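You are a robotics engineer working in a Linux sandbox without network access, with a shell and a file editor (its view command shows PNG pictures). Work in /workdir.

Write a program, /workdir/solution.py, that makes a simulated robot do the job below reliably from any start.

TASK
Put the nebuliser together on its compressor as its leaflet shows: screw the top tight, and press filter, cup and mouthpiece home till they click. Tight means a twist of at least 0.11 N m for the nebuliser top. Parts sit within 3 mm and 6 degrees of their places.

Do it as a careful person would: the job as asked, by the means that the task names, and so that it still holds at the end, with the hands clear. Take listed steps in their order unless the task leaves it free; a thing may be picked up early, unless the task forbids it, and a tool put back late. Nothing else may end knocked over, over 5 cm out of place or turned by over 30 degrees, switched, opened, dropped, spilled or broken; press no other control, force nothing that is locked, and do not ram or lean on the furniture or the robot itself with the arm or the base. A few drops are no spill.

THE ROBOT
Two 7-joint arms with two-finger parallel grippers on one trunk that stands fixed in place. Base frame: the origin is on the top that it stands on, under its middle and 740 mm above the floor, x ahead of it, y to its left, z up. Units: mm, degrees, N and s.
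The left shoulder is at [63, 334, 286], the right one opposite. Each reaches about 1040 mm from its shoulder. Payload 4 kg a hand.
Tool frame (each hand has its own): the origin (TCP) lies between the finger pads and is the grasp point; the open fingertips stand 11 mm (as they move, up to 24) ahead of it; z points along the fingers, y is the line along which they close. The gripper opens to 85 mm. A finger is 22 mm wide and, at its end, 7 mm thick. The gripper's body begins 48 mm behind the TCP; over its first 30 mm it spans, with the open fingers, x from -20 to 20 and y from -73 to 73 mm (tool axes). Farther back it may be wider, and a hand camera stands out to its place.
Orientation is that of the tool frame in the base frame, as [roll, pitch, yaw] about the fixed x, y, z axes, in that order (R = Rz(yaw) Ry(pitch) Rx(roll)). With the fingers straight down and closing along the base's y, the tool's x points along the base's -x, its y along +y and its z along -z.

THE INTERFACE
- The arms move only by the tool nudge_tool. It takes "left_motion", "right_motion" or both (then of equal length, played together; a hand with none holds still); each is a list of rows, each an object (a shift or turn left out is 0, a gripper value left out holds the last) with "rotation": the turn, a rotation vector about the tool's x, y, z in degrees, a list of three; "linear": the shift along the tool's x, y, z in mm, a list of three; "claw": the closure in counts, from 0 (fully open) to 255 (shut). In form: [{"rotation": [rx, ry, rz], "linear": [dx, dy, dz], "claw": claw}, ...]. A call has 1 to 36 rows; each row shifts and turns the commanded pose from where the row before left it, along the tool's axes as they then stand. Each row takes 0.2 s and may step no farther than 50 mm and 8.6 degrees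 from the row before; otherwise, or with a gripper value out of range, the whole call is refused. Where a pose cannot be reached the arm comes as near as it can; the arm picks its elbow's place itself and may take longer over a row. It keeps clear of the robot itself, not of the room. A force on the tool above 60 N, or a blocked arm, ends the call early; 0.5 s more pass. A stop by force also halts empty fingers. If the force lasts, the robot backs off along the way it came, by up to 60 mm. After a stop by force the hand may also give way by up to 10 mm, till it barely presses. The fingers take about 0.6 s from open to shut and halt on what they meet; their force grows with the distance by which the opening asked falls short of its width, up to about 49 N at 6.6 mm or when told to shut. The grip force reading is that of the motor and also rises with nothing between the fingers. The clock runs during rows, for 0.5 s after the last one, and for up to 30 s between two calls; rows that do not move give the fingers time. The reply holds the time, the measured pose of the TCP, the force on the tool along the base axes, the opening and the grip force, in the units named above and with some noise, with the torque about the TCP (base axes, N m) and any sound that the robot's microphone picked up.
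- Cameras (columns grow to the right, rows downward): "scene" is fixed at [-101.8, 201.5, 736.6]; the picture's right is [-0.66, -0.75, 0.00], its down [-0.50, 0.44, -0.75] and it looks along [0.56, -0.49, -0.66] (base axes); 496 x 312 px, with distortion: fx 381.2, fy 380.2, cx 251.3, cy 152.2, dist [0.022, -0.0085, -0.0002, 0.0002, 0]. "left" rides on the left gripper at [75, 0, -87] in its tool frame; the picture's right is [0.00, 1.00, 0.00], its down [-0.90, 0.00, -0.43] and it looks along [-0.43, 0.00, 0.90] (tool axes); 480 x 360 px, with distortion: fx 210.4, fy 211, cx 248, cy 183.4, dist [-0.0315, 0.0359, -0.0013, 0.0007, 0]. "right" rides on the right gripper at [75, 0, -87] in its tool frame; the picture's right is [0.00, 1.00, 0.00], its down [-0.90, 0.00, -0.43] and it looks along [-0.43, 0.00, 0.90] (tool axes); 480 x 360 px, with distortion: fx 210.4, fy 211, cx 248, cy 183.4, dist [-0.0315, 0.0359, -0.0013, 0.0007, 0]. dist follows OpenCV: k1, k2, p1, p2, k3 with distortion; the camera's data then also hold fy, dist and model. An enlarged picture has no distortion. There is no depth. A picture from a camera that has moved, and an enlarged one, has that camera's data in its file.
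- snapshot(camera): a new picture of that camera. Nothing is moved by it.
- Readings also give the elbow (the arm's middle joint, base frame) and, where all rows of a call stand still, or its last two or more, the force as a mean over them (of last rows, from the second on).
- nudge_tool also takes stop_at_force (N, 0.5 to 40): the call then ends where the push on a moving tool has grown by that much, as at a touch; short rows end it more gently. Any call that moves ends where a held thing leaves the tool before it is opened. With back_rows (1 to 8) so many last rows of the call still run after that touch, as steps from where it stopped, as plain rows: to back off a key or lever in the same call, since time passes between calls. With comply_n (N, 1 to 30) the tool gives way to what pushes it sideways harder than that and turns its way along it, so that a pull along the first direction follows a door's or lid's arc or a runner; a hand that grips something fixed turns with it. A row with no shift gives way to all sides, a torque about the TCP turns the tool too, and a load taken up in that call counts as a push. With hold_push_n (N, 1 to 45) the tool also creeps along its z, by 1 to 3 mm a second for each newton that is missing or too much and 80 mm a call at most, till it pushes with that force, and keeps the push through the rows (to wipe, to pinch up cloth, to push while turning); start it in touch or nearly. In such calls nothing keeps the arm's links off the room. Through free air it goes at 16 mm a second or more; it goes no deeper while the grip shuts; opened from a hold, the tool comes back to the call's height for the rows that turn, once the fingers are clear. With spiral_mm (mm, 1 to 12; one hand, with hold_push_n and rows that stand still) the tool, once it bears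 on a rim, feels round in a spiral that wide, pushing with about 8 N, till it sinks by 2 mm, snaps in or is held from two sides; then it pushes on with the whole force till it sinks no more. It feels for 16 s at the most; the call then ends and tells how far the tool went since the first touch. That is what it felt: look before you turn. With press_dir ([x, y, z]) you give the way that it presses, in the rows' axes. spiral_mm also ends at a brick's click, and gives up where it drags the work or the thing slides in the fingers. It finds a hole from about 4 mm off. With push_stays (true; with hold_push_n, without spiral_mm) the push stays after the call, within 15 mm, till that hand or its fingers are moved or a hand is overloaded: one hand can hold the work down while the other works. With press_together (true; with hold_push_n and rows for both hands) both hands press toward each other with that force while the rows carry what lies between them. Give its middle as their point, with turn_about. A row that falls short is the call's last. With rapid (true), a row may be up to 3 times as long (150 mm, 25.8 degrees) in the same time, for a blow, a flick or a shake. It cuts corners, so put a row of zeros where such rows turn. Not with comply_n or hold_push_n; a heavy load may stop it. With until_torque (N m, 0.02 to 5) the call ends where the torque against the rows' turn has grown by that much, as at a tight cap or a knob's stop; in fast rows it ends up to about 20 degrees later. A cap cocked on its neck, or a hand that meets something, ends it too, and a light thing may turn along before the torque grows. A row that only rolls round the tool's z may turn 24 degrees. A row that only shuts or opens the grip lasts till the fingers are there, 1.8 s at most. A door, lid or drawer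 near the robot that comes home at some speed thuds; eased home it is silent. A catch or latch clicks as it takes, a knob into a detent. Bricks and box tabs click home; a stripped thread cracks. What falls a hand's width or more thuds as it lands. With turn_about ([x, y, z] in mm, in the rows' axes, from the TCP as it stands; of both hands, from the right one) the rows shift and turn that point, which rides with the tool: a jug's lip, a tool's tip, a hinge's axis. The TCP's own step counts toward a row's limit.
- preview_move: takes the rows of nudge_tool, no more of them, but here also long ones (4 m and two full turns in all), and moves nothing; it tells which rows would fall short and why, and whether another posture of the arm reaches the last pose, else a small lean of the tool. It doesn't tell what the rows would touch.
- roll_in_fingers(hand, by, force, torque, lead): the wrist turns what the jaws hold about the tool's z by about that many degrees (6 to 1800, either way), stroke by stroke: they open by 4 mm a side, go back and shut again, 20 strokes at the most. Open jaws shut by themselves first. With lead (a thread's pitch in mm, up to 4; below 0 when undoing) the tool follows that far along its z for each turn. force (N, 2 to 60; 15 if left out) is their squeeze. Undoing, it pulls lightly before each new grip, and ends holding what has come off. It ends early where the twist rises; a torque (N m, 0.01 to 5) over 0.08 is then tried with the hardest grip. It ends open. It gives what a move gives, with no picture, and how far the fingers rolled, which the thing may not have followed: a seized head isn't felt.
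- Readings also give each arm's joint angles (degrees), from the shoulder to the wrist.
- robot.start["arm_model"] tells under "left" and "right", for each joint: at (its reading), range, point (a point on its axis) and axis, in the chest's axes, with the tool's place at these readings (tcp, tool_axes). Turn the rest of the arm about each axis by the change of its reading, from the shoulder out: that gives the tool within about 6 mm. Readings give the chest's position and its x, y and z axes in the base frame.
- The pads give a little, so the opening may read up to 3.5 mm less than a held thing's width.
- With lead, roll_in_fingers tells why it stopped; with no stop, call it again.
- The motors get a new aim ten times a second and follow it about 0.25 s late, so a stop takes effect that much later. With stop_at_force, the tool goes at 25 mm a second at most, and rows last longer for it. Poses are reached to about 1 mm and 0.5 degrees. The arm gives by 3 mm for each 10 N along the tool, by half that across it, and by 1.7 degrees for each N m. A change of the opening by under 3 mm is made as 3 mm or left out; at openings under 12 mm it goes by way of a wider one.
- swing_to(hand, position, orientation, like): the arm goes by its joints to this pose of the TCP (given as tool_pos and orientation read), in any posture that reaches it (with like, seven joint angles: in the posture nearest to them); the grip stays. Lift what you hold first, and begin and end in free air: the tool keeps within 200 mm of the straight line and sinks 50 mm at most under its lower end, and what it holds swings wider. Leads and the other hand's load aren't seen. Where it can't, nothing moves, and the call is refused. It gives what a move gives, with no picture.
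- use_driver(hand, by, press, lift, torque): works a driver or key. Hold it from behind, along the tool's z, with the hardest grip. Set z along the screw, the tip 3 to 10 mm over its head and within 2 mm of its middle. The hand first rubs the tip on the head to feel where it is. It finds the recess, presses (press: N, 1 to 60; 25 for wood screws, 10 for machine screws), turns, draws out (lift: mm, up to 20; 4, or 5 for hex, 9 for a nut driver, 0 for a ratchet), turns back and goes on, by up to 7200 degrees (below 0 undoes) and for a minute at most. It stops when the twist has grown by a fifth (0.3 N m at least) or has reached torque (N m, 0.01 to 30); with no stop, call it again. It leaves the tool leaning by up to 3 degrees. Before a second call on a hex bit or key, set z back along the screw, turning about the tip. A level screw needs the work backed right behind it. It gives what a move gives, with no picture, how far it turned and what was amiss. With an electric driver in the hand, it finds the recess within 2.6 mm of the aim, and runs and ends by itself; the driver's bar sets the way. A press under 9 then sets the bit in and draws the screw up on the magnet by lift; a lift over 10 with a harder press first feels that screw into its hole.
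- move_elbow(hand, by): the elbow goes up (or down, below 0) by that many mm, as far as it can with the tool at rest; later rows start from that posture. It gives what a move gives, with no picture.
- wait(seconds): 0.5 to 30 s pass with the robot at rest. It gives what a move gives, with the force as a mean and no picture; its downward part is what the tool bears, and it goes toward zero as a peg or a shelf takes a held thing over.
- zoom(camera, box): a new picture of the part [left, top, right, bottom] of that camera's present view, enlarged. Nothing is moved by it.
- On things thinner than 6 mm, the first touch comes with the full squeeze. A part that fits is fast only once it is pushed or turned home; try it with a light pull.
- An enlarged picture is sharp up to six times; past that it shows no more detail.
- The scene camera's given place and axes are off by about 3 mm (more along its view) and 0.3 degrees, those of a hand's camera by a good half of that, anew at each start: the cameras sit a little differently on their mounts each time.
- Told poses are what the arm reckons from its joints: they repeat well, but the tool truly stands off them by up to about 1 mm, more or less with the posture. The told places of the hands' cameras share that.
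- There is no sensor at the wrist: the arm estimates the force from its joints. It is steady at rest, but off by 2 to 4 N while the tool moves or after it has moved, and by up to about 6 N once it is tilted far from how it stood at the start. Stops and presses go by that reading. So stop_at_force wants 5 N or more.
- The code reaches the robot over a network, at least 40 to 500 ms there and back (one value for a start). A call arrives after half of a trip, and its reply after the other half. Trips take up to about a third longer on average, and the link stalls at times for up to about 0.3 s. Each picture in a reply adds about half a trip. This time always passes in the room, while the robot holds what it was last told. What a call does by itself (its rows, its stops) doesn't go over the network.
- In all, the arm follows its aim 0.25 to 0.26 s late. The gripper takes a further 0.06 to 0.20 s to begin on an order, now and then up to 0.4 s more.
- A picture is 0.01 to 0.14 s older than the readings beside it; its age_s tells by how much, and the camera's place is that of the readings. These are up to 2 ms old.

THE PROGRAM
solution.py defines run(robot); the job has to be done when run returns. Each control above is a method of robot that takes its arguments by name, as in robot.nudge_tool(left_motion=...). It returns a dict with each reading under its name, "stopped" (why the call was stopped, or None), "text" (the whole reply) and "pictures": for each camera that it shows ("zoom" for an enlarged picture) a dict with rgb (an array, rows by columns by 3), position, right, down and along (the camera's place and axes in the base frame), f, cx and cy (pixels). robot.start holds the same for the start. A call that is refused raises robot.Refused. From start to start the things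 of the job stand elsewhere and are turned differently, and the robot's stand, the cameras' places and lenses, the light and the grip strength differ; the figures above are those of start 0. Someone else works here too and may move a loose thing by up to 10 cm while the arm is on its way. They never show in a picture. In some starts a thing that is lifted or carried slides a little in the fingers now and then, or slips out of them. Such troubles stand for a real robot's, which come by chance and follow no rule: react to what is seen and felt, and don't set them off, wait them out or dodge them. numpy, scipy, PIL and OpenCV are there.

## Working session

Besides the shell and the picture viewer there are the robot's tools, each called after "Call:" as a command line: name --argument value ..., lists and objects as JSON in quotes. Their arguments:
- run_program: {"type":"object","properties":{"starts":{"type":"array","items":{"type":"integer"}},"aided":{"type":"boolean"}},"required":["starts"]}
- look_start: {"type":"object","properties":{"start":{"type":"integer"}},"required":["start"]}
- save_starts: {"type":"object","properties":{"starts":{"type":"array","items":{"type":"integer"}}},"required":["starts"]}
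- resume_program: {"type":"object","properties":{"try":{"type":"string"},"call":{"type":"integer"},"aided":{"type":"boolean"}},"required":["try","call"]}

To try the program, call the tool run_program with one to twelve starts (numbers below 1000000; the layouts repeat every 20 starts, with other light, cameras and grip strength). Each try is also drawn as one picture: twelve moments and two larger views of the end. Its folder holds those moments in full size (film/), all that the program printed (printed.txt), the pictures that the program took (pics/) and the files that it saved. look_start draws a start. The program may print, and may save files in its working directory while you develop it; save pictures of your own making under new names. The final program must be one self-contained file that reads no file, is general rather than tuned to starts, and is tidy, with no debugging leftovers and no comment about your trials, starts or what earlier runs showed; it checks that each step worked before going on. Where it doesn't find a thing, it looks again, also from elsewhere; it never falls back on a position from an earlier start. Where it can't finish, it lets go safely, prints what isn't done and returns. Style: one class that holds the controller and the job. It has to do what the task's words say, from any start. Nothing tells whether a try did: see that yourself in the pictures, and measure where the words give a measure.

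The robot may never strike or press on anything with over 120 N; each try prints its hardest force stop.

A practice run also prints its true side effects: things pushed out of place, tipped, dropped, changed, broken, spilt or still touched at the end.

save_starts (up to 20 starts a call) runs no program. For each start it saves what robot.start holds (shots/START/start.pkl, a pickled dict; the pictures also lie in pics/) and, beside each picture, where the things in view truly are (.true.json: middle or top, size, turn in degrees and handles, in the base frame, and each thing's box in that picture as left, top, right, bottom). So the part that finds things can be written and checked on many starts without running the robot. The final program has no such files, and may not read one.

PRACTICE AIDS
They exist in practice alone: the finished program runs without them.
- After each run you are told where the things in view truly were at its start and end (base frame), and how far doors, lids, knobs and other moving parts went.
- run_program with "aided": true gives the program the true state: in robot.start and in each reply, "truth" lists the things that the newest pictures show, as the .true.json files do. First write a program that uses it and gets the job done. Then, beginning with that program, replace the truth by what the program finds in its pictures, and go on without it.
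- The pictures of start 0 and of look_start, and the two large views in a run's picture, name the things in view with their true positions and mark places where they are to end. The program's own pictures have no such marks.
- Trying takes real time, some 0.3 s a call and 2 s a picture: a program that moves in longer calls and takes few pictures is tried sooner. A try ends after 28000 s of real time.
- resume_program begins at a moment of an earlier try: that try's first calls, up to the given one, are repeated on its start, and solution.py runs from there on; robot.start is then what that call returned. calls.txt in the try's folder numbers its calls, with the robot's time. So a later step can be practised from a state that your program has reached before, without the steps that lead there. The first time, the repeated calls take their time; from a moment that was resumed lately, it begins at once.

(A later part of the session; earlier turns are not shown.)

```bash
cd /workdir && cat src/b_ctl.py src/c_see.py
```

```text
class NebuliserJob:
    """One arm does the work while the other waits aside. A step that fails raises RuntimeError."""

    def __init__(self, robot):
        self.robot = robot
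        self.reading = dict(robot.start)
        self.random = np.random.default_rng(0)
        self.hand, self.idle_hand = "right", "left"
        self.aim = self.tool()
        self.camera_error = np.eye(4)
        self.calibrated = False
        self.arms = {hand: self.measure_arm(hand) for hand in PARKS}
        foot = shift(self.arms["right"]["shoulder"][:2], 0)
        self.fixtures = [solid(pose, *size) for pose, size in SURROUNDINGS]
        self.fixtures += [solid(foot, 52, 700), solid(foot @ up(270), 75, 80)]
        self.clutter = []
        self.places = {}
        self.mounted = {}
        self.done = []
        self.held = None
        self.hold = None
        self.hold_width = 0.0
        self.clicked = False
        self.screwed = 0.0
        self.setbacks = 0

    # ------------------------------------------------------------------ the arm

    def order(self, control, **arguments):
        try:
            reply = getattr(self.robot, control)(**arguments)
        except self.robot.Refused as refusal:
            raise RuntimeError(f"{control} was refused: {refusal}") from refusal
        self.reading.update(reply)
        self.clicked |= any(sound in reply["text"].partition("heard:")[2] for sound in ("snap", "click"))
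        return reply

    def sense(self, quantity):
        return np.array(self.reading[f"{self.hand}_{quantity}"])

    def width(self):
        return float(self.sense("width"))

    def tool(self, hand=None):
        hand = hand or self.hand
        pose = shift(self.reading[f"{hand}_tool_pos"])
        pose[:3, :3] = Rotation.from_euler("xyz", self.reading[f"{hand}_orientation"], degrees=True).as_matrix()
        return pose

    def chain(self, joints, hand=None):
        """How each link is moved from the arm model's posture, and last the pose of the tool."""
        model = self.robot.start["arm_model"][hand or self.hand]
        links = [shift(self.robot.start["chest position"])]
        for angle, start, point, axis in zip(joints, model["at"], np.array(model["point"]), model["axis"]):
            joint = turn(axis, angle - start)
            joint[:3, 3] = point - joint[:3, :3] @ point
            links.append(links[-1] @ joint)
        tool = shift(model["tcp"])
        tool[:3, :3] = np.transpose(model["tool_axes"])
        return links[1:] + [links[-1] @ tool]

    def measure_arm(self, hand):
        """Link lengths and senses of the joints, taken from the arm standing straight up, and its camera."""
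        model = self.robot.start["arm_model"][hand]
        *links, tool = self.chain(np.zeros(7), hand)
        points = np.array([apply(link, point) for link, point in zip(links, model["point"])])
        senses = [np.sign((link[:3, :3] @ axis).sum()) for link, axis in zip(links, model["axis"])]
        lens = self.develop(self.robot.start["pictures"][hand])
        return {"shoulder": np.r_[points[0, :2], points[1, 2]], "lengths": np.diff([*points[1::2, 2], tool[2, 3]]),
                "senses": np.array(senses), "flange": tool[:3, :3], "range": np.array(model["range"]),
                "lens": lens, "mount": inverse(self.tool(hand)) @ lens["pose"]}

    def joints(self, pose, hand=None):
        """Joint angles for a tool pose with the elbow up, or None if it isn't well within reach."""
        arm = self.arms[hand or self.hand]
        upper, fore, wrist = arm["lengths"]
        reach = pose[:3, 3] - wrist * pose[:3, 2] - arm["shoulder"]
        cosine = (reach @ reach - upper ** 2 - fore ** 2) / (2 * upper * fore)
        if abs(cosine) > 0.95:
            return None
        elbow = np.degrees(np.arccos(cosine))
        shoulder = angle_between(unit(reach), Z) - bearing((upper + fore * cosine, fore * np.sqrt(1 - cosine ** 2)))
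        rest = (turn(Z, bearing(reach)) @ turn(Y, shoulder + elbow))[:3, :3].T @ pose[:3, :3] @ arm["flange"].T
        joints = arm["senses"] * (bearing(reach), shoulder, 0, elbow, bearing(rest[:, 2]),
                                  angle_between(rest[:, 2], Z), bearing(rest[2] * (-1, 1, 1)))
        within = (joints > arm["range"][:, 0] + 3).all() and (joints < arm["range"][:, 1] - 3).all()
        return joints if within and abs(joints[5]) > 10 and abs(joints[0]) < 125 else None

    def facing(self, point, hand=None):
        """The heading of a hand over this point with its wrist in the middle of its range."""
        return bearing(self.arms[hand or self.hand]["shoulder"] - point)

    def reaches(self, point, hand):
        return self.joints(shift(point) @ hand_down(self.facing(point, hand)), hand) is not None

    def swing(self, goal, hand=None):
        """Go through free air by the joints, in legs over which none of them turns far."""
        hand = hand or self.hand
        start, end = np.array(self.reading[f"{hand}_joint angles"]), self.joints(goal, hand)
        postures = np.linspace(start, end, int(np.abs(end - start).max() / 140) + 2)[1:]
        for posture, pose in zip(postures, [self.chain(posture, hand)[-1] for posture in postures[:-1]] + [goal]):
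            angles = Rotation.from_matrix(pose[:3, :3]).as_euler("xyz", degrees=True)
            reply = self.order("swing_to", hand=hand, position=pose[:3, 3].tolist(), orientation=angles.tolist(),
                               like=posture.tolist())
            if hand == self.hand:
                self.aim = self.tool() if reply["stopped"] else pose
            if reply["stopped"]:
                raise RuntimeError(f"the {hand} arm was stopped on its way")

    def glide(self, pose, stride=20.0, twist=8.0, settle=1, **options):
        """Move the tool along a straight line, by so many mm and degrees a row; tells if it was stopped."""
        motion = inverse(self.aim) @ pose
        spin = rotation_vector(motion)
        count = int(np.clip(np.ceil(max(length(motion[:3, 3]) / stride, length(spin) / twist)), 1, 36 - settle))
        rows = [{"linear": (turn(spin, -index / count) @ motion[:, 3] / count)[:3].tolist(),
                 "rotation": (spin / count).tolist()} for index in range(count)]
        reply = self.nudge(rows + [{}] * settle, **options)
        self.aim = self.tool() if reply["stopped"] or "out of reach" in reply["text"] else pose
        return bool(reply["stopped"])

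    def nudge(self, rows, **options):
        return self.order("nudge_tool", **{f"{self.hand}_motion": rows}, **options)

    def approach(self, pose):
        if self.glide(pose, settle=2, stop_at_force=10):
            raise RuntimeError("the hand met something on its way")

    def jaws(self, width):
        self.nudge([{"claw": round(np.interp(width, (0, 24.8, 38.9, 52.2, 64.8, 85), (255, 180, 140, 100, 60, 0)))}])

    def gripping(self):
        return self.width() > 5 and self.sense("gripper_force") > 8

    # ------------------------------------------------------------------ seeing

    def picture(self, point=None, span=None):
        """A picture of the hand's camera: the whole view, or this many mm around a point."""
        arm, tool = self.arms[self.hand], self.tool()
        size = arm["lens"]["size"]
        middle, half = size / 2, size / 2
        if point is not None:
            camera = dict(arm["lens"], pose=tool @ arm["mount"])
            depth = max(apply(inverse(camera["pose"]), point)[2], 20)
            half = half * np.clip(span * camera["f"] / depth / size[1], 1 / MAX_ZOOM, 1)
            middle = np.clip(project(camera, point), half, size - half)
        box = np.clip(np.r_[middle - half, middle + half], 0, np.r_[size, size])
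        picture = self.develop(self.order("zoom", camera=self.hand, box=box.tolist())["pictures"]["zoom"])
        picture["hand"] = [apply(tool, piece) for piece in hand_blocks(self.width())]
        picture["hand"] += self.pieces(self.held, tool @ self.hold) if self.held else []
        return picture

    def develop(self, raw):
        pose = shift(raw["position"])
        pose[:3, :3] = Rotation.from_matrix(np.c_[raw["right"], raw["down"], raw["along"]]).as_matrix()
        rgb = np.ascontiguousarray(raw["rgb"], np.uint8)
        tone = cv2.GaussianBlur(np.log(rgb + np.float32(25)), (0, 0), 1.1)
        grain = max(float(np.median(length(tone[:, 2:] - tone[:, :-2]))) / 2, 0.002)
        return {"pose": pose @ self.camera_error, "f": raw["f"], "centre": np.array([raw["cx"], raw["cy"]]),
                "size": np.array(rgb.shape[1::-1], float), "rgb": rgb, "tone": tone, "grain": grain}

    def layers(self, name):
        """A thing's convex pieces, front layer first; the compressor includes what is mounted on it."""
        if name != "compressor":
            return [SHAPES[name]]
        mounted = [apply(seat, piece) for part, seat in self.mounted.items() for piece in SHAPES[part]]
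        return [SHAPES[name] + mounted, [HOUSING]]

    def pieces(self, name, pose):
        return [apply(pose, piece) for layer in self.layers(name) for piece in layer]

    def screens(self, picture, name, pose):
        """What may hide the thing: the hand, what it holds, and other things nearer to the camera."""
        if name == self.held:
            return []
        screens, eye = list(picture["hand"]), picture["pose"][:3, 3]
        distance = length(apply(pose, MIDDLE[name]) - eye)
        for other, place in self.places.items():
            offset = apply(place, MIDDLE[other]) - eye
            if other != name and length(offset) < distance and offset @ picture["pose"][:3, 2] > 30:
                screens += self.pieces(other, place)
        return screens

    def edge_equations(self, name, pose, picture, screens, reach):
        """Weighted rows that tie small motions of the thing and of the camera to the edges found."""
        points, pixels, normals, share = outline(picture, self.layers(name), pose, screens)
        if len(points) < 15:
            return np.zeros((0, 12)), np.zeros(0), 0.0
        misses, found = nearest_edges(picture, pixels, normals, reach)
        axes, eye = picture["pose"][:3, :3], picture["pose"][:3, 3]
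        local = (points - eye) @ axes
        pull = np.c_[normals, -(normals * local[:, :2]).sum(1) / local[:, 2]] @ axes.T * picture["f"] / local[:, 2:]
        rows = np.c_[pull, np.radians(np.cross(points - apply(pose, MIDDLE[name]), pull)),
                     -pull @ axes, -np.radians(np.cross(points - eye, pull)) @ axes]
        weights = found / np.hypot(1, misses / (reach / 3)) / (reach / 2)
        quality = np.mean(found * np.exp(-(misses / 2) ** 2)) * min(1, share / (0.2 if name == "compressor" else 0.6))
        return rows * weights[:, None], misses * weights, quality

    def refine(self, name, pose, views, freedom, calibrate=False):
        """Fit a pose to (picture, screens) views; gives the pose, its quality and the camera's error."""
        prior = np.diag([0] * 6 + ([0.3] * 3 + [30.0] * 3 if calibrate else [1e9] * 6))
        prior[:6, :6] = np.linalg.inv(freedom)
        if name in PARTS and not PARTS[name]["period"]:
            prior[3:6, 3:6] += 1e4 * np.outer(pose[:3, 2], pose[:3, 2])
        total, error = np.zeros(12), np.eye(4)
        for reach in (24, 18, 14) * calibrate + (12, 9, 6, 5, 4, 3, 3, 3):
            rows, misses, qualities = zip(*(
                self.edge_equations(name, pose, dict(picture, pose=picture["pose"] @ error), screens, reach)
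                for picture, screens in views))
            rows, misses = np.vstack(rows), np.hstack(misses)
            step = np.linalg.solve(rows.T @ rows + prior, rows.T @ misses - prior @ total)
            total += step
            middle = apply(pose, MIDDLE[name])
            pose = shift(middle + step[:3]) @ turn(step[3:6]) @ shift(-middle) @ pose
            error = shift(total[6:9]) @ turn(total[9:])
        return pose, min(qualities), error

    def match(self, name, guesses, picture, reach, freedom=None):
        """Slide each guessed pose over the picture by up to reach mm and refine the likeliest.

        Without a freedom of its own the thing is taken to rest on the table. Gives (pose, quality).
        """
        screens = self.screens(picture, name, guesses[0])
        depth = apply(inverse(picture["pose"]) @ guesses[0], MIDDLE[name])[2]
        cells = int(np.clip(reach * picture["f"] / max(depth, 20) / 3, 1, 60))
        if "edges" not in picture:
            picture["edges"] = edge_maps(picture)
        maps = [np.pad(evidence, cells + 1) for evidence in picture["edges"]]
        ranked = []
        for guess in guesses:
            _, pixels, normals, _ = outline(picture, self.layers(name), guess, screens, 7)
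            if len(pixels) < 10:
                continue
            directions = np.round(bearing(normals.T) / 22.5).astype(int) % 8
            votes = sum(maps[direction][v:v + 2 * cells + 1, u:u + 2 * cells + 1]
                        for direction, (u, v) in zip(directions, np.round(pixels / 3).astype(int) + 1))
            peaks = np.argwhere((votes == cv2.dilate(votes, np.ones((3, 3)))) & (votes > 0.7 * votes.max()))
            ranked += [(votes[v, u] / (len(pixels) + 10), guess, 3.0 * (np.array([u, v]) - cells)) for v, u in peaks]
        fits = [(guesses[0], 0.0)]
        for _, guess, slide in sorted(ranked, key=lambda entry: -entry[0])[:4]:
            middle = apply(guess, MIDDLE[name])
            offset, spread = picture["pose"][:3, :2] @ slide * depth / picture["f"], freedom
            if freedom is None:
                level = sight(picture, project(picture, middle) + slide, middle[2]) - middle
                offset = level if length(level) < 3 * length(offset) else offset * (1, 1, 0)
                spread = leeway(np.eye(4), (10, 10, 0.1 if self.calibrated else 1), (0.02, 0.02, 15),
                                guess[:3, 2], 10 * (name == "cup"))
            fits.append(self.refine(name, shift(offset) @ guess, [(picture, screens)], spread)[:2])
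        return max(fits, key=lambda fit: fit[1])

    def spots(self, picture, name):
        """Places just over the table or the deck where the picture shows the thing's colour, likeliest first."""
        likeness, known = tint(picture, name), list(picture["hand"])
        for other, place in self.places.items():
            known += [apply(place, piece) for piece in self.layers(other)[0]]
        for piece in known:
            hull = cv2.convexHull(np.clip(project(picture, piece), -2000, 2000).astype(np.int32))
            cv2.polylines(cv2.fillConvexPoly(likeness, hull, 0), [hull], True, 0, 5)
        compressor = self.places.get("compressor")
        if compressor is not None:
            hull = cv2.convexHull(np.clip(project(picture, apply(compressor, HOUSING)), -2000, 2000).astype(np.int32))
            cv2.polylines(likeness, [hull], True, 0, 9)
        likeness = cv2.GaussianBlur(likeness, (0, 0), 6 if name in ("cup", "mouthpiece") else 3)
        rows, columns = np.nonzero((likeness == cv2.dilate(likeness, np.ones((15, 15)))) & (likeness > 0.025))
        spots = []
        for pixel in np.c_[columns, rows][np.argsort(-likeness[rows, columns])]:
            spot = sight(picture, pixel, SWITCH[2] if name == "compressor" else SPOT_HEIGHT)
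            above = sight(picture, pixel, DECK + SPOT_HEIGHT)
            if compressor is not None and (np.abs(apply(inverse(compressor), above)) < HOUSING.max(0))[:2].all():
                spot = above
            on_table = all(low < value < high for value, (low, high) in zip(spot, TABLE))
            if on_table and clearance(np.r_[spot, 0][None], self.fixtures) > 10:
                spots.append(spot)
        return spots

    def identify(self, name, spot):
        """Look closely at a spot and try every way in which the thing could lie there."""
        if name == "compressor":
            guesses = [shift(spot) @ turn(Z, yaw) @ inverse(shift(SWITCH)) for yaw in range(0, 360, 5)]
            return self.match(name, guesses, self.picture(spot, 270), 10)
        picture, place, fits = self.picture(spot, 120), spot - SPOT_HEIGHT * Z, []
        for tilt, spin in RESTS[name]:
            period = 360 if tilt % 180 else PARTS[name]["period"]
            guesses = [resting(name, place, heading, tilt, spin) for heading in range(0, period or 1, 6)]
            pose, quality = self.match(name, guesses, picture, 28)
            fits.append((pose, quality - 0.08 * (tilt != RESTS[name][0][0])))
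        return max(fits, key=lambda fit: fit[1])

    def confirm(self, name, reach=8):
        """Measure a thing anew where it was last seen; forget its place if it isn't there."""
        place = grounded(name, self.places.pop(name))
        picture = self.picture(apply(place, MIDDLE[name]), 190 if name == "compressor" else 95)
        pose, quality = self.match(name, [place], picture, reach)
        if quality > (FAIR_FIT if gap(name, pose, place) < 4 else GOOD_FIT):
            self.places[name] = pose
        return name in self.places

    def locate(self, name, reach=8):
        if not self.confirm(name, reach):
            raise RuntimeError(f"the {name} is no longer where it was")
        return self.places[name]

    def find_leaflet(self, picture):
        """The leaflet's stand as an obstacle, from the long straight edge where it meets the table."""
        xs, ys = np.arange(370.0, 590.0, 1.5), np.arange(-520.0, 150.0, 5.0)
        lines = []
        for slant in np.arange(-12, 12.1, 0.5):
            frame = shift(0, -180, 0) @ turn(Z, slant) @ shift(0, 180, 0)
            grid = np.stack(np.broadcast_arrays(xs[:, None], ys, 0.0), -1)
            grey = sample(picture["tone"], project(picture, apply(frame, grid))).mean(2)
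            rise = cv2.blur(np.clip(grey[4:] - grey[:-4], -0.06, 0.06), (84, 1), borderType=cv2.BORDER_CONSTANT)
            lines += [(row.max(), x, frame @ shift(x, ys[row.argmax()], 0)) for row, x in zip(rise, xs[2:])]
        strongest = max(line[0] for line in lines)
        nearest = min(x for strength, x, _ in lines if strength > 0.75 * strongest)
        foot = max((line for line in lines if line[1] < nearest + 8), key=lambda line: line[0])[2]
        return solid(foot @ turn(Y, 28) @ shift(97, 0, 100), 100, 235, 205)
```

```bash
cd /workdir && cat src/d_plan.py
```

```text
    # ------------------------------------------------------------------ planning

    def obstacles(self, *ignored):
        solids = self.fixtures + self.clutter
        for name, place in self.places.items():
            if name not in ignored:
                solids += [bounding_solid(place, piece) for layer in self.layers(name) for piece in layer]
        return solids

    def room(self, tools, width, solids, load=()):
        """How near the hand and its load (points in the tool frame) come to the solids, and to the table."""
        spheres = np.vstack([hand_spheres(width), *(np.r_[point, 0] for point in load)])
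        spheres = np.vstack([np.c_[apply(tool, spheres[:, :3]), spheres[:, 3]] for tool in tools])
        return clearance(spheres, solids), (spheres[:, 2] - spheres[:, 3]).min()

    def route(self, goal):
        """Poses through which the arm can swing to the goal untouched, as low as there is room."""
        start, solids = self.tool(), self.obstacles()
        load = np.vstack(self.pieces(self.held, self.hold))[::5] if self.held else ()
        margin = min(15, *self.room([start, goal], self.width(), solids, load)) - 2
        detours = [[]]
        for height in (120, 170, 230, 300):
            ends = [up(height - pose[2, 3]) @ pose for pose in (start, goal) if pose[2, 3] < height - 15]
            detours += [[end] for end in ends] + [ends]
        detours += [detour[:cut] + [LOOKOUTS[0]] + detour[cut:] for detour in detours for cut in (0, 1)]
        for detour in detours:
            postures = [self.sense("joint angles")] + [self.joints(pose) for pose in detour + [goal]]
            if all(posture is not None for posture in postures):
                steps = np.vstack([np.linspace(a, b, int(np.abs(b - a).max() / 3) + 3)
                                   for a, b in itertools.pairwise(postures)])
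                if min(self.room([self.chain(step)[-1] for step in steps], self.width(), solids, load)) > margin:
                    return detour + [goal]
        raise RuntimeError("there is no free way for the arm")

    def travel(self, goal):
        for pose in self.route(goal):
            self.swing(pose)

    def effort(self, tool, width, solids, rise=0.0):
        """How awkward it is to work at this pose, with room behind it and over it; infinite if it can't be done."""
        tools = [tool, tool @ up(-HOVER), up(rise) @ tool][:3 if rise else 2]
        postures = [self.joints(pose) for pose in tools]
        if any(posture is None for posture in postures) or np.ptp(postures, axis=0).max() > 45:
            return np.inf
        free, floor = self.room(tools + [(tool + pose) / 2 for pose in tools[1:]], width + JAW_PLAY, solids)
        if free < 3 or floor < 1.2:
            return np.inf
        extreme = np.abs(postures).max(0)
        strain = np.maximum(extreme - (90, 90, 0, 136, 110, 105, 130), 0).sum()
        lean = angle_between(tool[:3, 2], -Z)
        return 60 / min(free, 25) + lean ** 2 / 200 + 30 * abs(tool[2, 1]) + strain / 3 + extreme[6] / 40

    def grasps(self, name, place, steepest=180):
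        """The ways to take a part that lies so, with the hand so far off its axis at most: (effort, tool, width)."""
        pitches = [pitch for pitch in (*range(-180, 180, 10), -135, -45, 45, 135) if abs(pitch) <= steepest]
        ways = [(shift(point) @ hand_down(spin, pitch) @ up(depth - fingertip(width)), width, 8 * (-70 < pitch < 0) + width / 8)
                for point, width, depth, spins in PARTS[name]["grips"]
                for spin, pitch in itertools.product(spins or range(0, 360, 15), pitches)]
        if abs(place[2, 2]) < 0.1 and steepest >= 90:
            width = np.vstack(SHAPES[name])[:, 2].max()
            ways += [(up(width / 2) @ turn(Z, spin) @ turn(X, side) @ up(9 - fingertip(width)), width, 15)
                     for spin, side in itertools.product(range(0, 360, 10), (-90, 90))]
        frame, floor, solids, grasps = levelled(name, place), lowest(name, place), self.obstacles(name), []
        for grasp, width, dislike in ways:
            tool = frame @ grasp
            if tool[2, 2] < -0.55 and abs(tool[2, 1]) < 0.3:
                tool = up(max(floor + 2.5 - lowest_fingertip(tool, width), 0)) @ tool
                grasps.append((self.effort(tool, width, solids) + dislike, tool, width))
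        return sorted((grasp for grasp in grasps if np.isfinite(grasp[0])), key=lambda grasp: grasp[0])

    def best_seat(self, name, hold, width):
        """(effort, pose on the compressor) of the handiest among a part's equally good seats, if held so."""
        part, view = PARTS[name], unit(self.arms[self.hand]["mount"][:3, 3] - apply(hold, MIDDLE[name]))
        if angle_between(hold[:3, 2], -Z) > part["pitch"] or angle_between(hold[:3, 2], view) < 20:
            return np.inf, None
        solids, seats = self.obstacles(name), []
        for yaw in range(0, 360, part["period"] or 15):
            seat = part["seat"] @ turn(Z, yaw)
            tool = self.places["compressor"] @ seat @ inverse(hold)
            seats.append((self.effort(up(3) @ tool, width, solids, part["entry"] + HOVER / 2), seat))
        return min(seats, key=lambda seat: seat[0])

    def best_grasp(self, name):
        """The easiest grasp, counting in whether the part has to be laid down again: (tool, width) or None."""
        def cost(grasp):
            effort, tool, width = grasp
            hold = inverse(tool) @ self.places[name]
            onward = self.best_seat(name, hold, width)[0]
            onward = onward if np.isfinite(onward) else 25 + 35 * np.searchsorted((55, 142), angle_between(hold[:3, 2], -Z))
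            return effort + onward + 3 * self.setbacks * self.random.random()

        grasps = self.grasps(name, self.places[name])
        return min(grasps, key=cost)[1:] if grasps else None

    def free_spots(self):
        """Places on the table with room around them and in easy reach, best first."""
        solids, shoulder, hand = self.obstacles(), self.arms["right"]["shoulder"], self.tool()[:3, 3]

        def merit(spot):
            free = clearance(np.array([[*spot, 10, 0], [*spot, 100, 20]]), solids)
            reach = sum(self.reaches(np.r_[spot, 30], arm) for arm in self.arms)
            return min(free, 90) + min(length(spot - shoulder[:2]) - 275, 0) + 10 * reach - length(spot - hand[:2]) / 25

        spots = []
        for spot in sorted(np.mgrid[140:461:20, -340:-19:20].reshape(2, -1).T, key=merit, reverse=True):
            if all(length(spot - other) > 55 for other in spots) and clearance(np.array([[*spot, 10, 0]]), solids) > 45:
                spots.append(spot)
        return [np.r_[spot, 0] for spot in spots[:5]]

    def stopover(self):
        """A pose on the table in which the held part can be left and from which it can be taken better."""
        name, grasp, width = self.held, inverse(self.hold), self.width()
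        handiest_tilt = 90 if name == "cup" else 0

        def strain(rest):
            tool = resting(name, np.zeros(3), 0, *rest) @ grasp
            if tool[2, 2] > -0.5 or lowest_fingertip(tool, width) < 1:
                return np.inf
            return abs(rest[0] - handiest_tilt) / 3 + angle_between(tool[:3, 2], -Z) ** 2 / 200 + 60 * abs(tool[2, 1])

        rolls = [0] if PARTS[name]["period"] == 360 else range(0, 360, 3)
        rest = min(((tilt, spin + roll) for tilt, spin in RESTS[name] for roll in rolls), key=strain)
        solids, choices = self.obstacles(), []
        for (rank, spot), heading in itertools.product(enumerate(self.free_spots()), range(0, 360, 30)):
            place = resting(name, spot, heading, *rest)
            effort = self.effort(up(3) @ place @ grasp, width, solids, HOVER / 2)
            if np.isfinite(effort):
                onward = self.grasps(name, place, max(rest[0] - 40, 0))
                choices.append((effort + (onward[0][0] if onward else 60) + 2 * rank, place))
        if not choices:
            raise RuntimeError(f"there is no room to lay the {name} down")
        return min(choices, key=lambda choice: choice[0])[1]
```

```bash
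cd /workdir && cat src/e_job.py
```

```text
    # ------------------------------------------------------------------ handling

    def change_hands(self):
        self.travel(LOOKOUTS[0])
        self.swing(PARKS[self.hand])
        self.hand, self.idle_hand = self.idle_hand, self.hand
        self.camera_error, self.calibrated = np.eye(4), False
        self.swing(LOOKOUTS[0])

    def missing(self):
        names = sorted(SHAPES, key=lambda name: name in ("cup", "mouthpiece"))
        return [name for name in names if name not in (*self.places, *self.mounted, self.held)]

    def survey(self, *wanted):
        """Look the table over, from more places if need be, until everything is found."""
        overview = None
        for lookout in LOOKOUTS:
            if self.joints(lookout) is None or (overview and not self.missing()):
                continue
            self.travel(lookout)
            picture = self.picture()
            overview = overview or picture
            for name, place in list(self.places.items()):
                if outline(picture, self.layers(name), place, self.screens(picture, name, place))[3] > 0.7:
                    self.confirm(name, 12)
            for name in self.missing():
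                for spot in self.spots(picture, name)[:6]:
                    pose, quality = self.identify(name, spot)
                    if quality > GOOD_FIT:
                        self.places[name] = pose
                        break
        self.clutter = [solid(shift(spot[:2], 0), 26, 13) for spot in self.spots(overview, "clutter")]
        for name in self.missing():
            if name in wanted:
                raise RuntimeError(f"the {name} is nowhere to be seen")

    def calibrate(self):
        """Find how the hand's camera sits on its mount from three views of the compressor."""
        place, views = grounded("compressor", self.places["compressor"]), []
        middle = apply(place, MIDDLE["compressor"])
        for aside, height in ((-85, 200), (85, 200), (0, 290)):
            height += 40 * ("cup" in self.mounted)
            self.travel(shift(middle[:2], height) @ hand_down(self.facing(middle) + aside) @ shift(-20, 0, 0))
            self.order("wait", seconds=0.5)
            picture = self.picture(middle, 170)
            views.append((picture, self.screens(picture, "compressor", place)))
        freedom = leeway(np.eye(4), (10, 10, 0.01), (0.01, 0.01, 5))
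        pose, quality, error = self.refine("compressor", place, views, freedom, calibrate=True)
        if quality < FAIR_FIT:
            raise RuntimeError("the views of the compressor don't agree")
        self.places["compressor"], self.camera_error, self.calibrated = pose, error, True

    def check_hold(self):
        """Make sure that the part is still between the fingers, and see whether it has slid."""
        name, tool = self.held, self.tool()
        if not self.gripping():
            raise RuntimeError(f"the {name} has slipped out of the hand")
        expected = tool @ self.hold
        picture = self.picture(apply(expected, MIDDLE[name]), 95)
        pinch = up(fingertip(self.width()) - 8)
        guesses = [tool @ pinch @ turn(Y, tip) @ inverse(pinch) @ self.hold for tip in sorted(range(-40, 41, 5), key=abs)]
        freedom = leeway(tool, (4, 0.5, 4), (0.7, 8, 0.7), expected[:3, 2], 4)
        pose, quality = self.match(name, guesses, picture, 15, freedom)
        if quality > FAIR_FIT and gap(name, pose, expected) > 2.2:
            self.hold = inverse(tool) @ pose

    def pick(self, name, tool, width):
        grasp = inverse(levelled(name, self.places[name])) @ tool
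        self.jaws(width + JAW_PLAY)
        self.travel(tool @ up(-HOVER))
        for back, reach in ((HOVER / 2, 12), (0, 5)):
            self.approach(levelled(name, self.locate(name, reach)) @ grasp @ up(-back))
        place = self.locate(name, 3)
        self.jaws(width - 8)
        if not self.gripping() or abs(self.width() - width) > 5:
            raise RuntimeError(f"the fingers didn't get the {name}")
        place = self.places.pop(name) if self.confirm(name, 4) else place
        self.held, self.hold = name, inverse(self.tool()) @ place
        self.glide(self.aim @ up(-HOVER / 2))
        self.check_hold()

    def let_go(self):
        self.jaws(self.width() + JAW_PLAY)
        self.held = None
        self.glide(self.aim @ up(-HOVER))

    def lay_down(self):
        name, place = self.held, self.stopover()
        self.travel(up(HOVER / 2) @ place @ inverse(self.hold))
        self.check_hold()
        self.approach(up(8) @ place @ inverse(self.hold))
        self.glide(up(-4) @ place @ inverse(self.hold), stride=1.5, stop_at_force=6)
        self.places[name] = place
        self.let_go()
        self.confirm(name, 12)

    def insert(self, seat):
        """Set the held part into its place, as far as it goes without force."""
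        name, part = self.held, PARTS[self.held]

        def above(height):
            return up(height) @ self.places["compressor"] @ seat @ inverse(self.hold)

        def stands_out():
            return self.tool()[2, 3] - above(part["proud"])[2, 3]

        self.travel(above(part["entry"] + HOVER / 2))
        for _ in range(4):
            self.locate("compressor")
            self.check_hold()
            goal = above(part["entry"] + 4)
            if gap(name, self.aim @ self.hold, goal @ self.hold) < 0.6:
                break
            self.approach(goal)
        self.clicked = False
        self.glide(above(part["proud"] - 6), stride=2, stop_at_force=8)
        self.locate("compressor")
        play = min((part["entry"] - part["proud"]) / 2, 7)
        if stands_out() > play and self.gripping():
            self.nudge([{}] * 3, hold_push_n=9, spiral_mm=3, press_dir=(-self.tool()[2, :3]).tolist())
            self.aim = self.tool()
        if not self.gripping() or abs(stands_out()) > play:
            self.glide(up(part["entry"] + 15 - stands_out()) @ self.aim, stride=6)
            raise RuntimeError(f"the {name} didn't go into its place")
        self.mounted[name] = seat @ up(part["proud"])
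        self.let_go()

    def come_over(self, name, height, width):
        """Hover over a mounted part and look; gives the upright pose with the fingertips at this height on it."""
        def pose():
            point = apply(self.places["compressor"] @ PARTS[name]["seat"], (0, 0, height + fingertip(width)))
            return shift(point) @ hand_down(self.facing(point))

        self.travel(up(HOVER) @ pose())
        self.locate("compressor")
        self.inspect(name)
        return pose()

    def inspect(self, name):
        """Look whether a part that was let go sits in its place."""
        expected = self.places["compressor"] @ self.mounted[name]
        picture = self.picture(apply(expected, MIDDLE[name]), 95)
        pose, quality = self.match(name, [expected], picture, 4, leeway(expected, (0.1, 0.1, 3), (0.1, 0.1, 8)))
        return pose, quality

    def press(self, name):
        """Push a part home with the fingertips, harder step by step, until it clicks."""
        width = PARTS[name]["press"]
        home = self.come_over(name, np.vstack(SHAPES[name])[:, 2].max(), width)
        self.jaws(width)
        self.approach(up(6) @ home)
        self.locate("compressor", 3)
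        unloaded = self.sense("ft_force")
        self.glide(home, stride=3, settle=2)
        for _ in range(14):
            push = self.sense("ft_force") - unloaded
            if self.clicked or push[2] > PRESS_LIMIT or self.tool()[2, 3] < home[2, 3] - 4:
                break
            self.glide(shift(0.2 * push[:2], -3) @ self.aim, stride=3, settle=2)
        height = self.tool()[2, 3] - home[2, 3]
        self.glide(up(5) @ home, stride=8)
        self.glide(up(HOVER) @ home)
        if abs(height) > (2.5 if self.clicked else 0.6):
            raise RuntimeError(f"the {name} didn't click home")

    def screw(self):
        """Turn the top down stroke by stroke, the last bit in small steps, until the twist stays high."""
        _, width, _, _ = PARTS["top"]["grips"][0]
        home = self.come_over("top", 2, width)
        before, twists = self.places["compressor"], [0, 0]

        def pose(angle, push=0.0):
            return up(THREAD_LEAD * max(THREAD_TURN - self.screwed, 0) / 360 - push) @ home @ turn(Z, angle)

        self.jaws(width + JAW_PLAY)
        self.approach(pose(0))
        for _ in range(7):
            angle, resisted = -80, False
            self.glide(pose(angle))
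            self.locate("compressor", 3)
            self.jaws(0)
            if abs(self.width() - width) > 4:
                raise RuntimeError("the fingers didn't get the top")
            self.glide(pose(angle, 2))
            while angle < 80:
                step = 5 if resisted else max(min(80 - angle, THREAD_TURN - 45 - self.screwed), 5)
                self.screwed += step
                resisted |= self.glide(pose(angle + step, 2), twist=min(step / 2, 6), **({"until_torque": 0.35} if step > 5 else {}))
                reached = rotation_vector(inverse(home) @ self.aim)[2].round()
                self.screwed, angle = self.screwed + reached - angle - step, reached
                twists.append(self.sense("ft_torque")[2])
                dragged = angle_between(self.locate("compressor")[:3, 0], before[:3, 0])
                if dragged > 2.5 or min(twists[-1], np.mean(twists[-3:])) > TIGHT_TWIST:
                    self.let_go()
                    return
            self.glide(pose(angle))
            self.jaws(width + JAW_PLAY)
        raise RuntimeError("the top doesn't get tight")

    # ------------------------------------------------------------------ the job

    def advance(self, name):
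        """Do the next things that this part needs, as far as they go in one run."""
        self.survey("compressor", name)
        if not self.calibrated:
            self.calibrate()
        if not self.held:
            seat = apply(self.places["compressor"] @ PARTS[name]["seat"], PARTS[name]["grips"][0][0]) + 20 * Z
            loose = name not in self.mounted
            grasp = self.best_grasp(name) if loose else None
            within_reach = not loose or self.reaches(apply(self.places[name], MIDDLE[name]), self.idle_hand)
            if (loose and not grasp) or (within_reach and not self.reaches(seat, self.hand)):
                return self.change_hands()
            if loose:
                self.pick(name, *grasp)
        if self.held:
            effort, seat = self.best_seat(name, self.hold, self.width())
            if np.isinf(effort):
                return self.lay_down()
            self.insert(seat)
        if "press" in PARTS[name]:
            self.press(name)
        elif name == "top":
            self.screw()
        self.mounted[name] = PARTS[name]["seat"]
        self.inspect(name)
        self.done.append(name)

    def back_off(self):
        """Get the hand clear after a setback; a part that it carries stays in it."""
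        if self.held and not self.gripping():
            self.held = None
        if not self.held and self.gripping():
            self.jaws(self.width() + JAW_PLAY)
        if self.tool()[2, 3] < 240:
            self.glide(up(HOVER / 2) @ self.aim if self.held else self.aim @ up(-HOVER))
        if "compressor" not in self.places and self.tool()[2, 3] < 240:
            self.glide(up(250 - self.aim[2, 3]) @ self.aim)

    def run(self):
        self.swing(PARKS[self.idle_hand], self.idle_hand)
        self.swing(LOOKOUTS[0])
        self.fixtures.append(self.find_leaflet(self.picture()))
        for name in PARTS:
            self.setbacks = 0
            for _ in range(10):
                try:
                    self.advance(name)
                except RuntimeError as setback:
                    print(f"{name}: {setback}")
                    self.setbacks += 1
                    self.back_off()
                if name in self.done:
                    break
            else:
                break
        self.travel(LOOKOUTS[0])
        print("done:", self.done)
```

```bash
cd /workdir && cat dev/dbg.py dev/build.sh dev/full.py dev/lg.sh dev/tplan.py dev/off.py; ls; ls tries | tail -20
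```

```text
import pickle, time, base64, sys, traceback
from PIL import Image, ImageDraw
np.set_printoptions(precision=2, suppress=True, linewidth=170)
def P6(M): return np.r_[M[:3,3],rotation_vector(M)].round(2)
class Dbg(NebuliserJob):
    calls=0
    def log(s,*a):
        with open('log.txt','a') as f: print(f"[{s.calls} {s.reading['clock']:.0f}s]",*a,file=f)
    def order(s,control,**kw):
        r=NebuliserJob.order(s,control,**kw); s.calls+=1; h=s.hand
        ex=[l[:110] for l in r['text'].split('\n') if not l.startswith(('left_','right_','chest','clock','right joints','left joints'))]
        if control=='zoom':
            s.tr={t['name'].split()[-1]:t for t in r.get('truth',[])}
            if 'heard' in r['text']: s.log('zoom',ex)
            return r
        R=s.reading; s.line=' '.join(map(str,[R[h+'_tool_pos'],R[h+'_orientation'],'F',R[h+'_ft_force'],'Tz',R[h+'_ft_torque'][2],'w',R[h+'_width'],R[h+'_gripper_force'],ex or '']))
        s.log(control[:5],''.join(k[:4]+' ' for k in kw if k not in('right_motion','left_motion','position','orientation','like','hand')),s.line); return r
    def draw(s,name,pose,q,picture,tag):
        im=picture['rgb'].copy()
        for a in outline(picture,s.layers(name),pose,s.screens(picture,name,pose))[1]: cv2.circle(im,(int(round(a[0])),int(round(a[1]))),1,(255,0,0),-1)
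        Image.fromarray(im).save(f'm{s.calls:03d}_{name[:4]}_{tag}{q*100:.0f}.jpg',quality=85)
    def match(s,name,guesses,picture,*a,**k):
        pose,q=NebuliserJob.match(s,name,guesses,picture,*a,**k); s.lastpic=picture
        who=sys._getframe(1).f_code.co_name
        if who!='identify':
            s.draw(name,pose,q,picture,who[:2]); t=s.tr.get(name); e=''
            if t:
                c=np.vstack(SHAPES[name]); c=(0,0,46) if name=='compressor' else (c.max(0)+c.min(0))/2
                e=f"err {(apply(pose,c)-t['centre']).round(1)} tilt {angle_between(pose[:3,2],Z):.0f}/{t['tilt']}"
            if who=='check_hold':
                if t: e+=f" olderr {(apply(guesses[0],c)-t['centre']).round(1)} {angle_between(guesses[0][:3,2],Z):.0f}"
                pickle.dump(dict(name=name,tool=s.tool(),hold=s.hold,width=s.width(),t=t,pic={k:v for k,v in picture.items() if k in('pose','f','centre','size','rgb')}),open(f'hold{s.calls:03d}.pkl','wb'))
            s.log('  FIT',who,name,f'q{q:.2f}',pose[:3,3].round(1),f'gap {gap(name,pose,guesses[0]):.1f}',(apply(pose,MIDDLE[name])-apply(guesses[0],MIDDLE[name])).round(1),rotation_vector(inverse(guesses[0])@pose).round(1),e)
        return pose,q
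    def identify(s,name,spot,*a):
        pose,q=NebuliserJob.identify(s,name,spot,*a); s.log('  ID',name,f'q{q:.2f}',apply(pose,MIDDLE[name]).round(1),f'tilt {angle_between(pose[:3,2],Z):.0f}')
        if q>0.5: s.draw(name,pose,q,s.lastpic,'id')
        return pose,q
    def truth(s,*names):
        r=s.robot.snapshot(camera='scene'); s.calls+=1
        return [(t['name'].split()[-1],t['centre'],t['yaw'],t['tilt'],t['foot_top_z']) for t in r.get('truth',[]) if t['name'].split()[-1] in names]
    def save(s,tag=''):
        d={k:v for k,v in s.__dict__.items() if k not in('robot','lastpic')}; d['reading']={k:v for k,v in s.reading.items() if k!='pictures'}
        d['arms']={h:dict(a,lens={k:v for k,v in a['lens'].items() if k not in('rgb','tone')}) for h,a in s.arms.items()}
        d['start0']={k:s.robot.start[k] for k in('arm_model','chest position')}
        pickle.dump(d,open(f'state{s.calls:03d}{tag}.pkl','wb'))
    @classmethod
    def load(c,robot,blob):
        s=c.__new__(c); s.__dict__.update(pickle.loads(base64.b64decode(blob))); s.robot=robot; robot.start.update(s.start0); return s
def _trace(fn):
    base=getattr(NebuliserJob,fn)
    def f(s,*a,**k):
        s.log('>>',fn,*[x for x in a if isinstance(x,str)])
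        if fn in('advance','insert','press','screw','lay_down'): s.save()
        t=time.process_time()
        try: r=base(s,*a,**k)
        except RuntimeError as e:
            if fn=='advance': s.log('!!',e); print(f'[{s.calls}]',end=' ')
            raise
        if fn=='calibrate': s.log('CAM',P6(s.camera_error))
        if fn=='stopover': s.log('   ->',r[:3,3].round(),f'tilt {angle_between(r[:3,2],Z):.0f} cpu {time.process_time()-t:.1f}'); print(f'({s.held} laid down)')
        if fn=='best_grasp' and r: s.log('   ->',f'lean {angle_between(r[0][:3,2],-Z):.0f} w {r[1]} cpu {time.process_time()-t:.1f}',s.joints(r[0]).round())
        if fn=='change_hands': print('(hands changed)')
        return r
    setattr(Dbg,fn,f)
for _f in 'advance survey calibrate pick insert press screw lay_down stopover best_grasp change_hands back_off'.split(): _trace(_f)
#!/bin/bash
# usage: build.sh script [state.pkl]
cd /workdir; cat src/[a-e]_*.py dev/dbg.py > solution.py
[ -n "$2" ] && echo "BLOB='$(base64 -w0 $2)'" >> solution.py || echo "BLOB=None" >> solution.py
cat $1 >> solution.py; python3 -c "import solution"
def run(robot):
    Dbg(robot).run()
#!/bin/bash
# lg.sh run from to [width]
awk -v a=$2 -v b=$3 '{n=substr($1,2)+0; if(n>=a&&n<=b)print}' /workdir/runs/$1/log.txt | sed -E 's/stopped in row ([0-9]+) \((right|left) hand\): the force on the tool changed.*/STOP\1/; s/, / /g; s/  +/ /g; s/\[ /[/g; s/ [0-9]+s\]/]/' | cut -c1-${4:-150}
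import sys; sys.path.insert(0,'/workdir/dev')
from off import *
import time
K={'compressor':'nebuliser compressor','filter':'yellow air filter','cup':'medicine cup','baffle':'green baffle','top':'nebuliser top','mouthpiece':'white mouthpiece'}
def setup(n,rng):
    j=job(n); T=truth(n)
    for k,v in K.items():
        if v not in T: print('not in view',k); continue
        t=T[v]; c=np.r_[t['centre'][:2],0]
        if k=='compressor': j.places[k]=shift(c)@turn(Z,t['yaw'])
        else: j.places[k]=resting(k,c,rng.uniform(0,360),*RESTS[k][rng.integers(2) if k in('cup','mouthpiece') else 0])
    l=T['nebuliser leaflet']['centre']; j.fixtures.append(solid(shift(l[0]-96,l[1],0)@turn(Y,28)@shift(97,0,100),100,235,205))
    j.clutter=[solid(shift(t['centre'][:2],0),26,13) for k,t in T.items() if 'lid' in k]
    def swing(goal,hand=None):
        h=hand or j.hand; j.reading[h+'_joint angles']=j.joints(goal,h); j.reading[h+'_tool_pos']=goal[:3,3]; j.reading[h+'_orientation']=Rotation.from_matrix(goal[:3,:3]).as_euler('xyz',degrees=True)
    j.swing=swing; swing(LOOKOUTS[0]); return j
def play(j,name):
    out=[]
    for k in range(6):
        j.travel(LOOKOUTS[0]); g=j.best_grasp(name)
        if not g: out.append('HANDS'); j.change_hands(); continue
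        t,w=g; j.reading[j.hand+'_width']=w+13; j.travel(t@up(-HOVER)); j.reading[j.hand+'_width']=w; j.swing(t@up(-35)); j.held=name; j.hold=inverse(t)@j.places.pop(name)
        out.append(f'l{angle_between(t[:3,2],-Z):.0f}w{w:.0f}'+('u' if t[2,0]<-.2 and name in('cup','mouthpiece') else ''))
        e,seat=j.best_seat(name,j.hold,w)
        if np.isfinite(e):
            t=j.places['compressor']@seat@inverse(j.hold); j.travel(up(PARTS[name]['entry']+35)@t); j.held=None; j.mounted[name]=seat
            assert j.joints(t@up(-HOVER)) is not None,'retreat'
            j.swing(t@up(-HOVER)); return out+[f'e{e:.0f}']
        p=j.stopover(); t=p@inverse(j.hold); j.travel(up(35)@t); j.held=None; j.places[name]=p; j.swing(t@up(-HOVER)); out.append(f'>({p[0,3]:.0f},{p[1,3]:.0f},t{angle_between(p[:3,2],Z):.0f})')
    return out+['FAIL']
if __name__=='__main__':
  for n in map(int,sys.argv[2:]):
    j=setup(n,np.random.default_rng(int(sys.argv[1])+n)); t0=time.time(); s=[]
    for name in PARTS:
        if name not in j.places: continue
        try: s.append(name[0]+':'+''.join(play(j,name)))
        except Exception as e: s.append(f'{name} ERR {e!r}'); break
    print(n,' '.join(s),f'{time.time()-t0:.0f}s',flush=True)
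"""offline harness: builds a job from a saved start with the true places"""
import sys,pickle,json,glob,os,subprocess,numpy as np
os.chdir('/workdir')
code=''.join(open(f).read() for f in sorted(glob.glob('src/[a-e]_*.py')))
open('/tmp/lib_neb.py','w').write(code); sys.path.insert(0,'/tmp')
from lib_neb import *
np.set_printoptions(precision=1,suppress=True,linewidth=170)
class R: pass
def job(n):
    r=R(); r.start=pickle.load(open(f'shots/{n}/start.pkl','rb')); j=NebuliserJob(r); j.whim=0; return j
def load(path):
    j=NebuliserJob.__new__(NebuliserJob); j.__dict__.update(pickle.load(open(path,'rb'))); j.whim=0; return j
def truth(n):
    T={}
    for f in glob.glob(f'shots/{n}/pics/*.true.json'):
        for t in json.load(open(f))['things']: T[t['name']]=t
    return T
dev
old
pics
runs
shots
solution.py
src
start0
viewls: cannot access 'tries': No such file or directory
```

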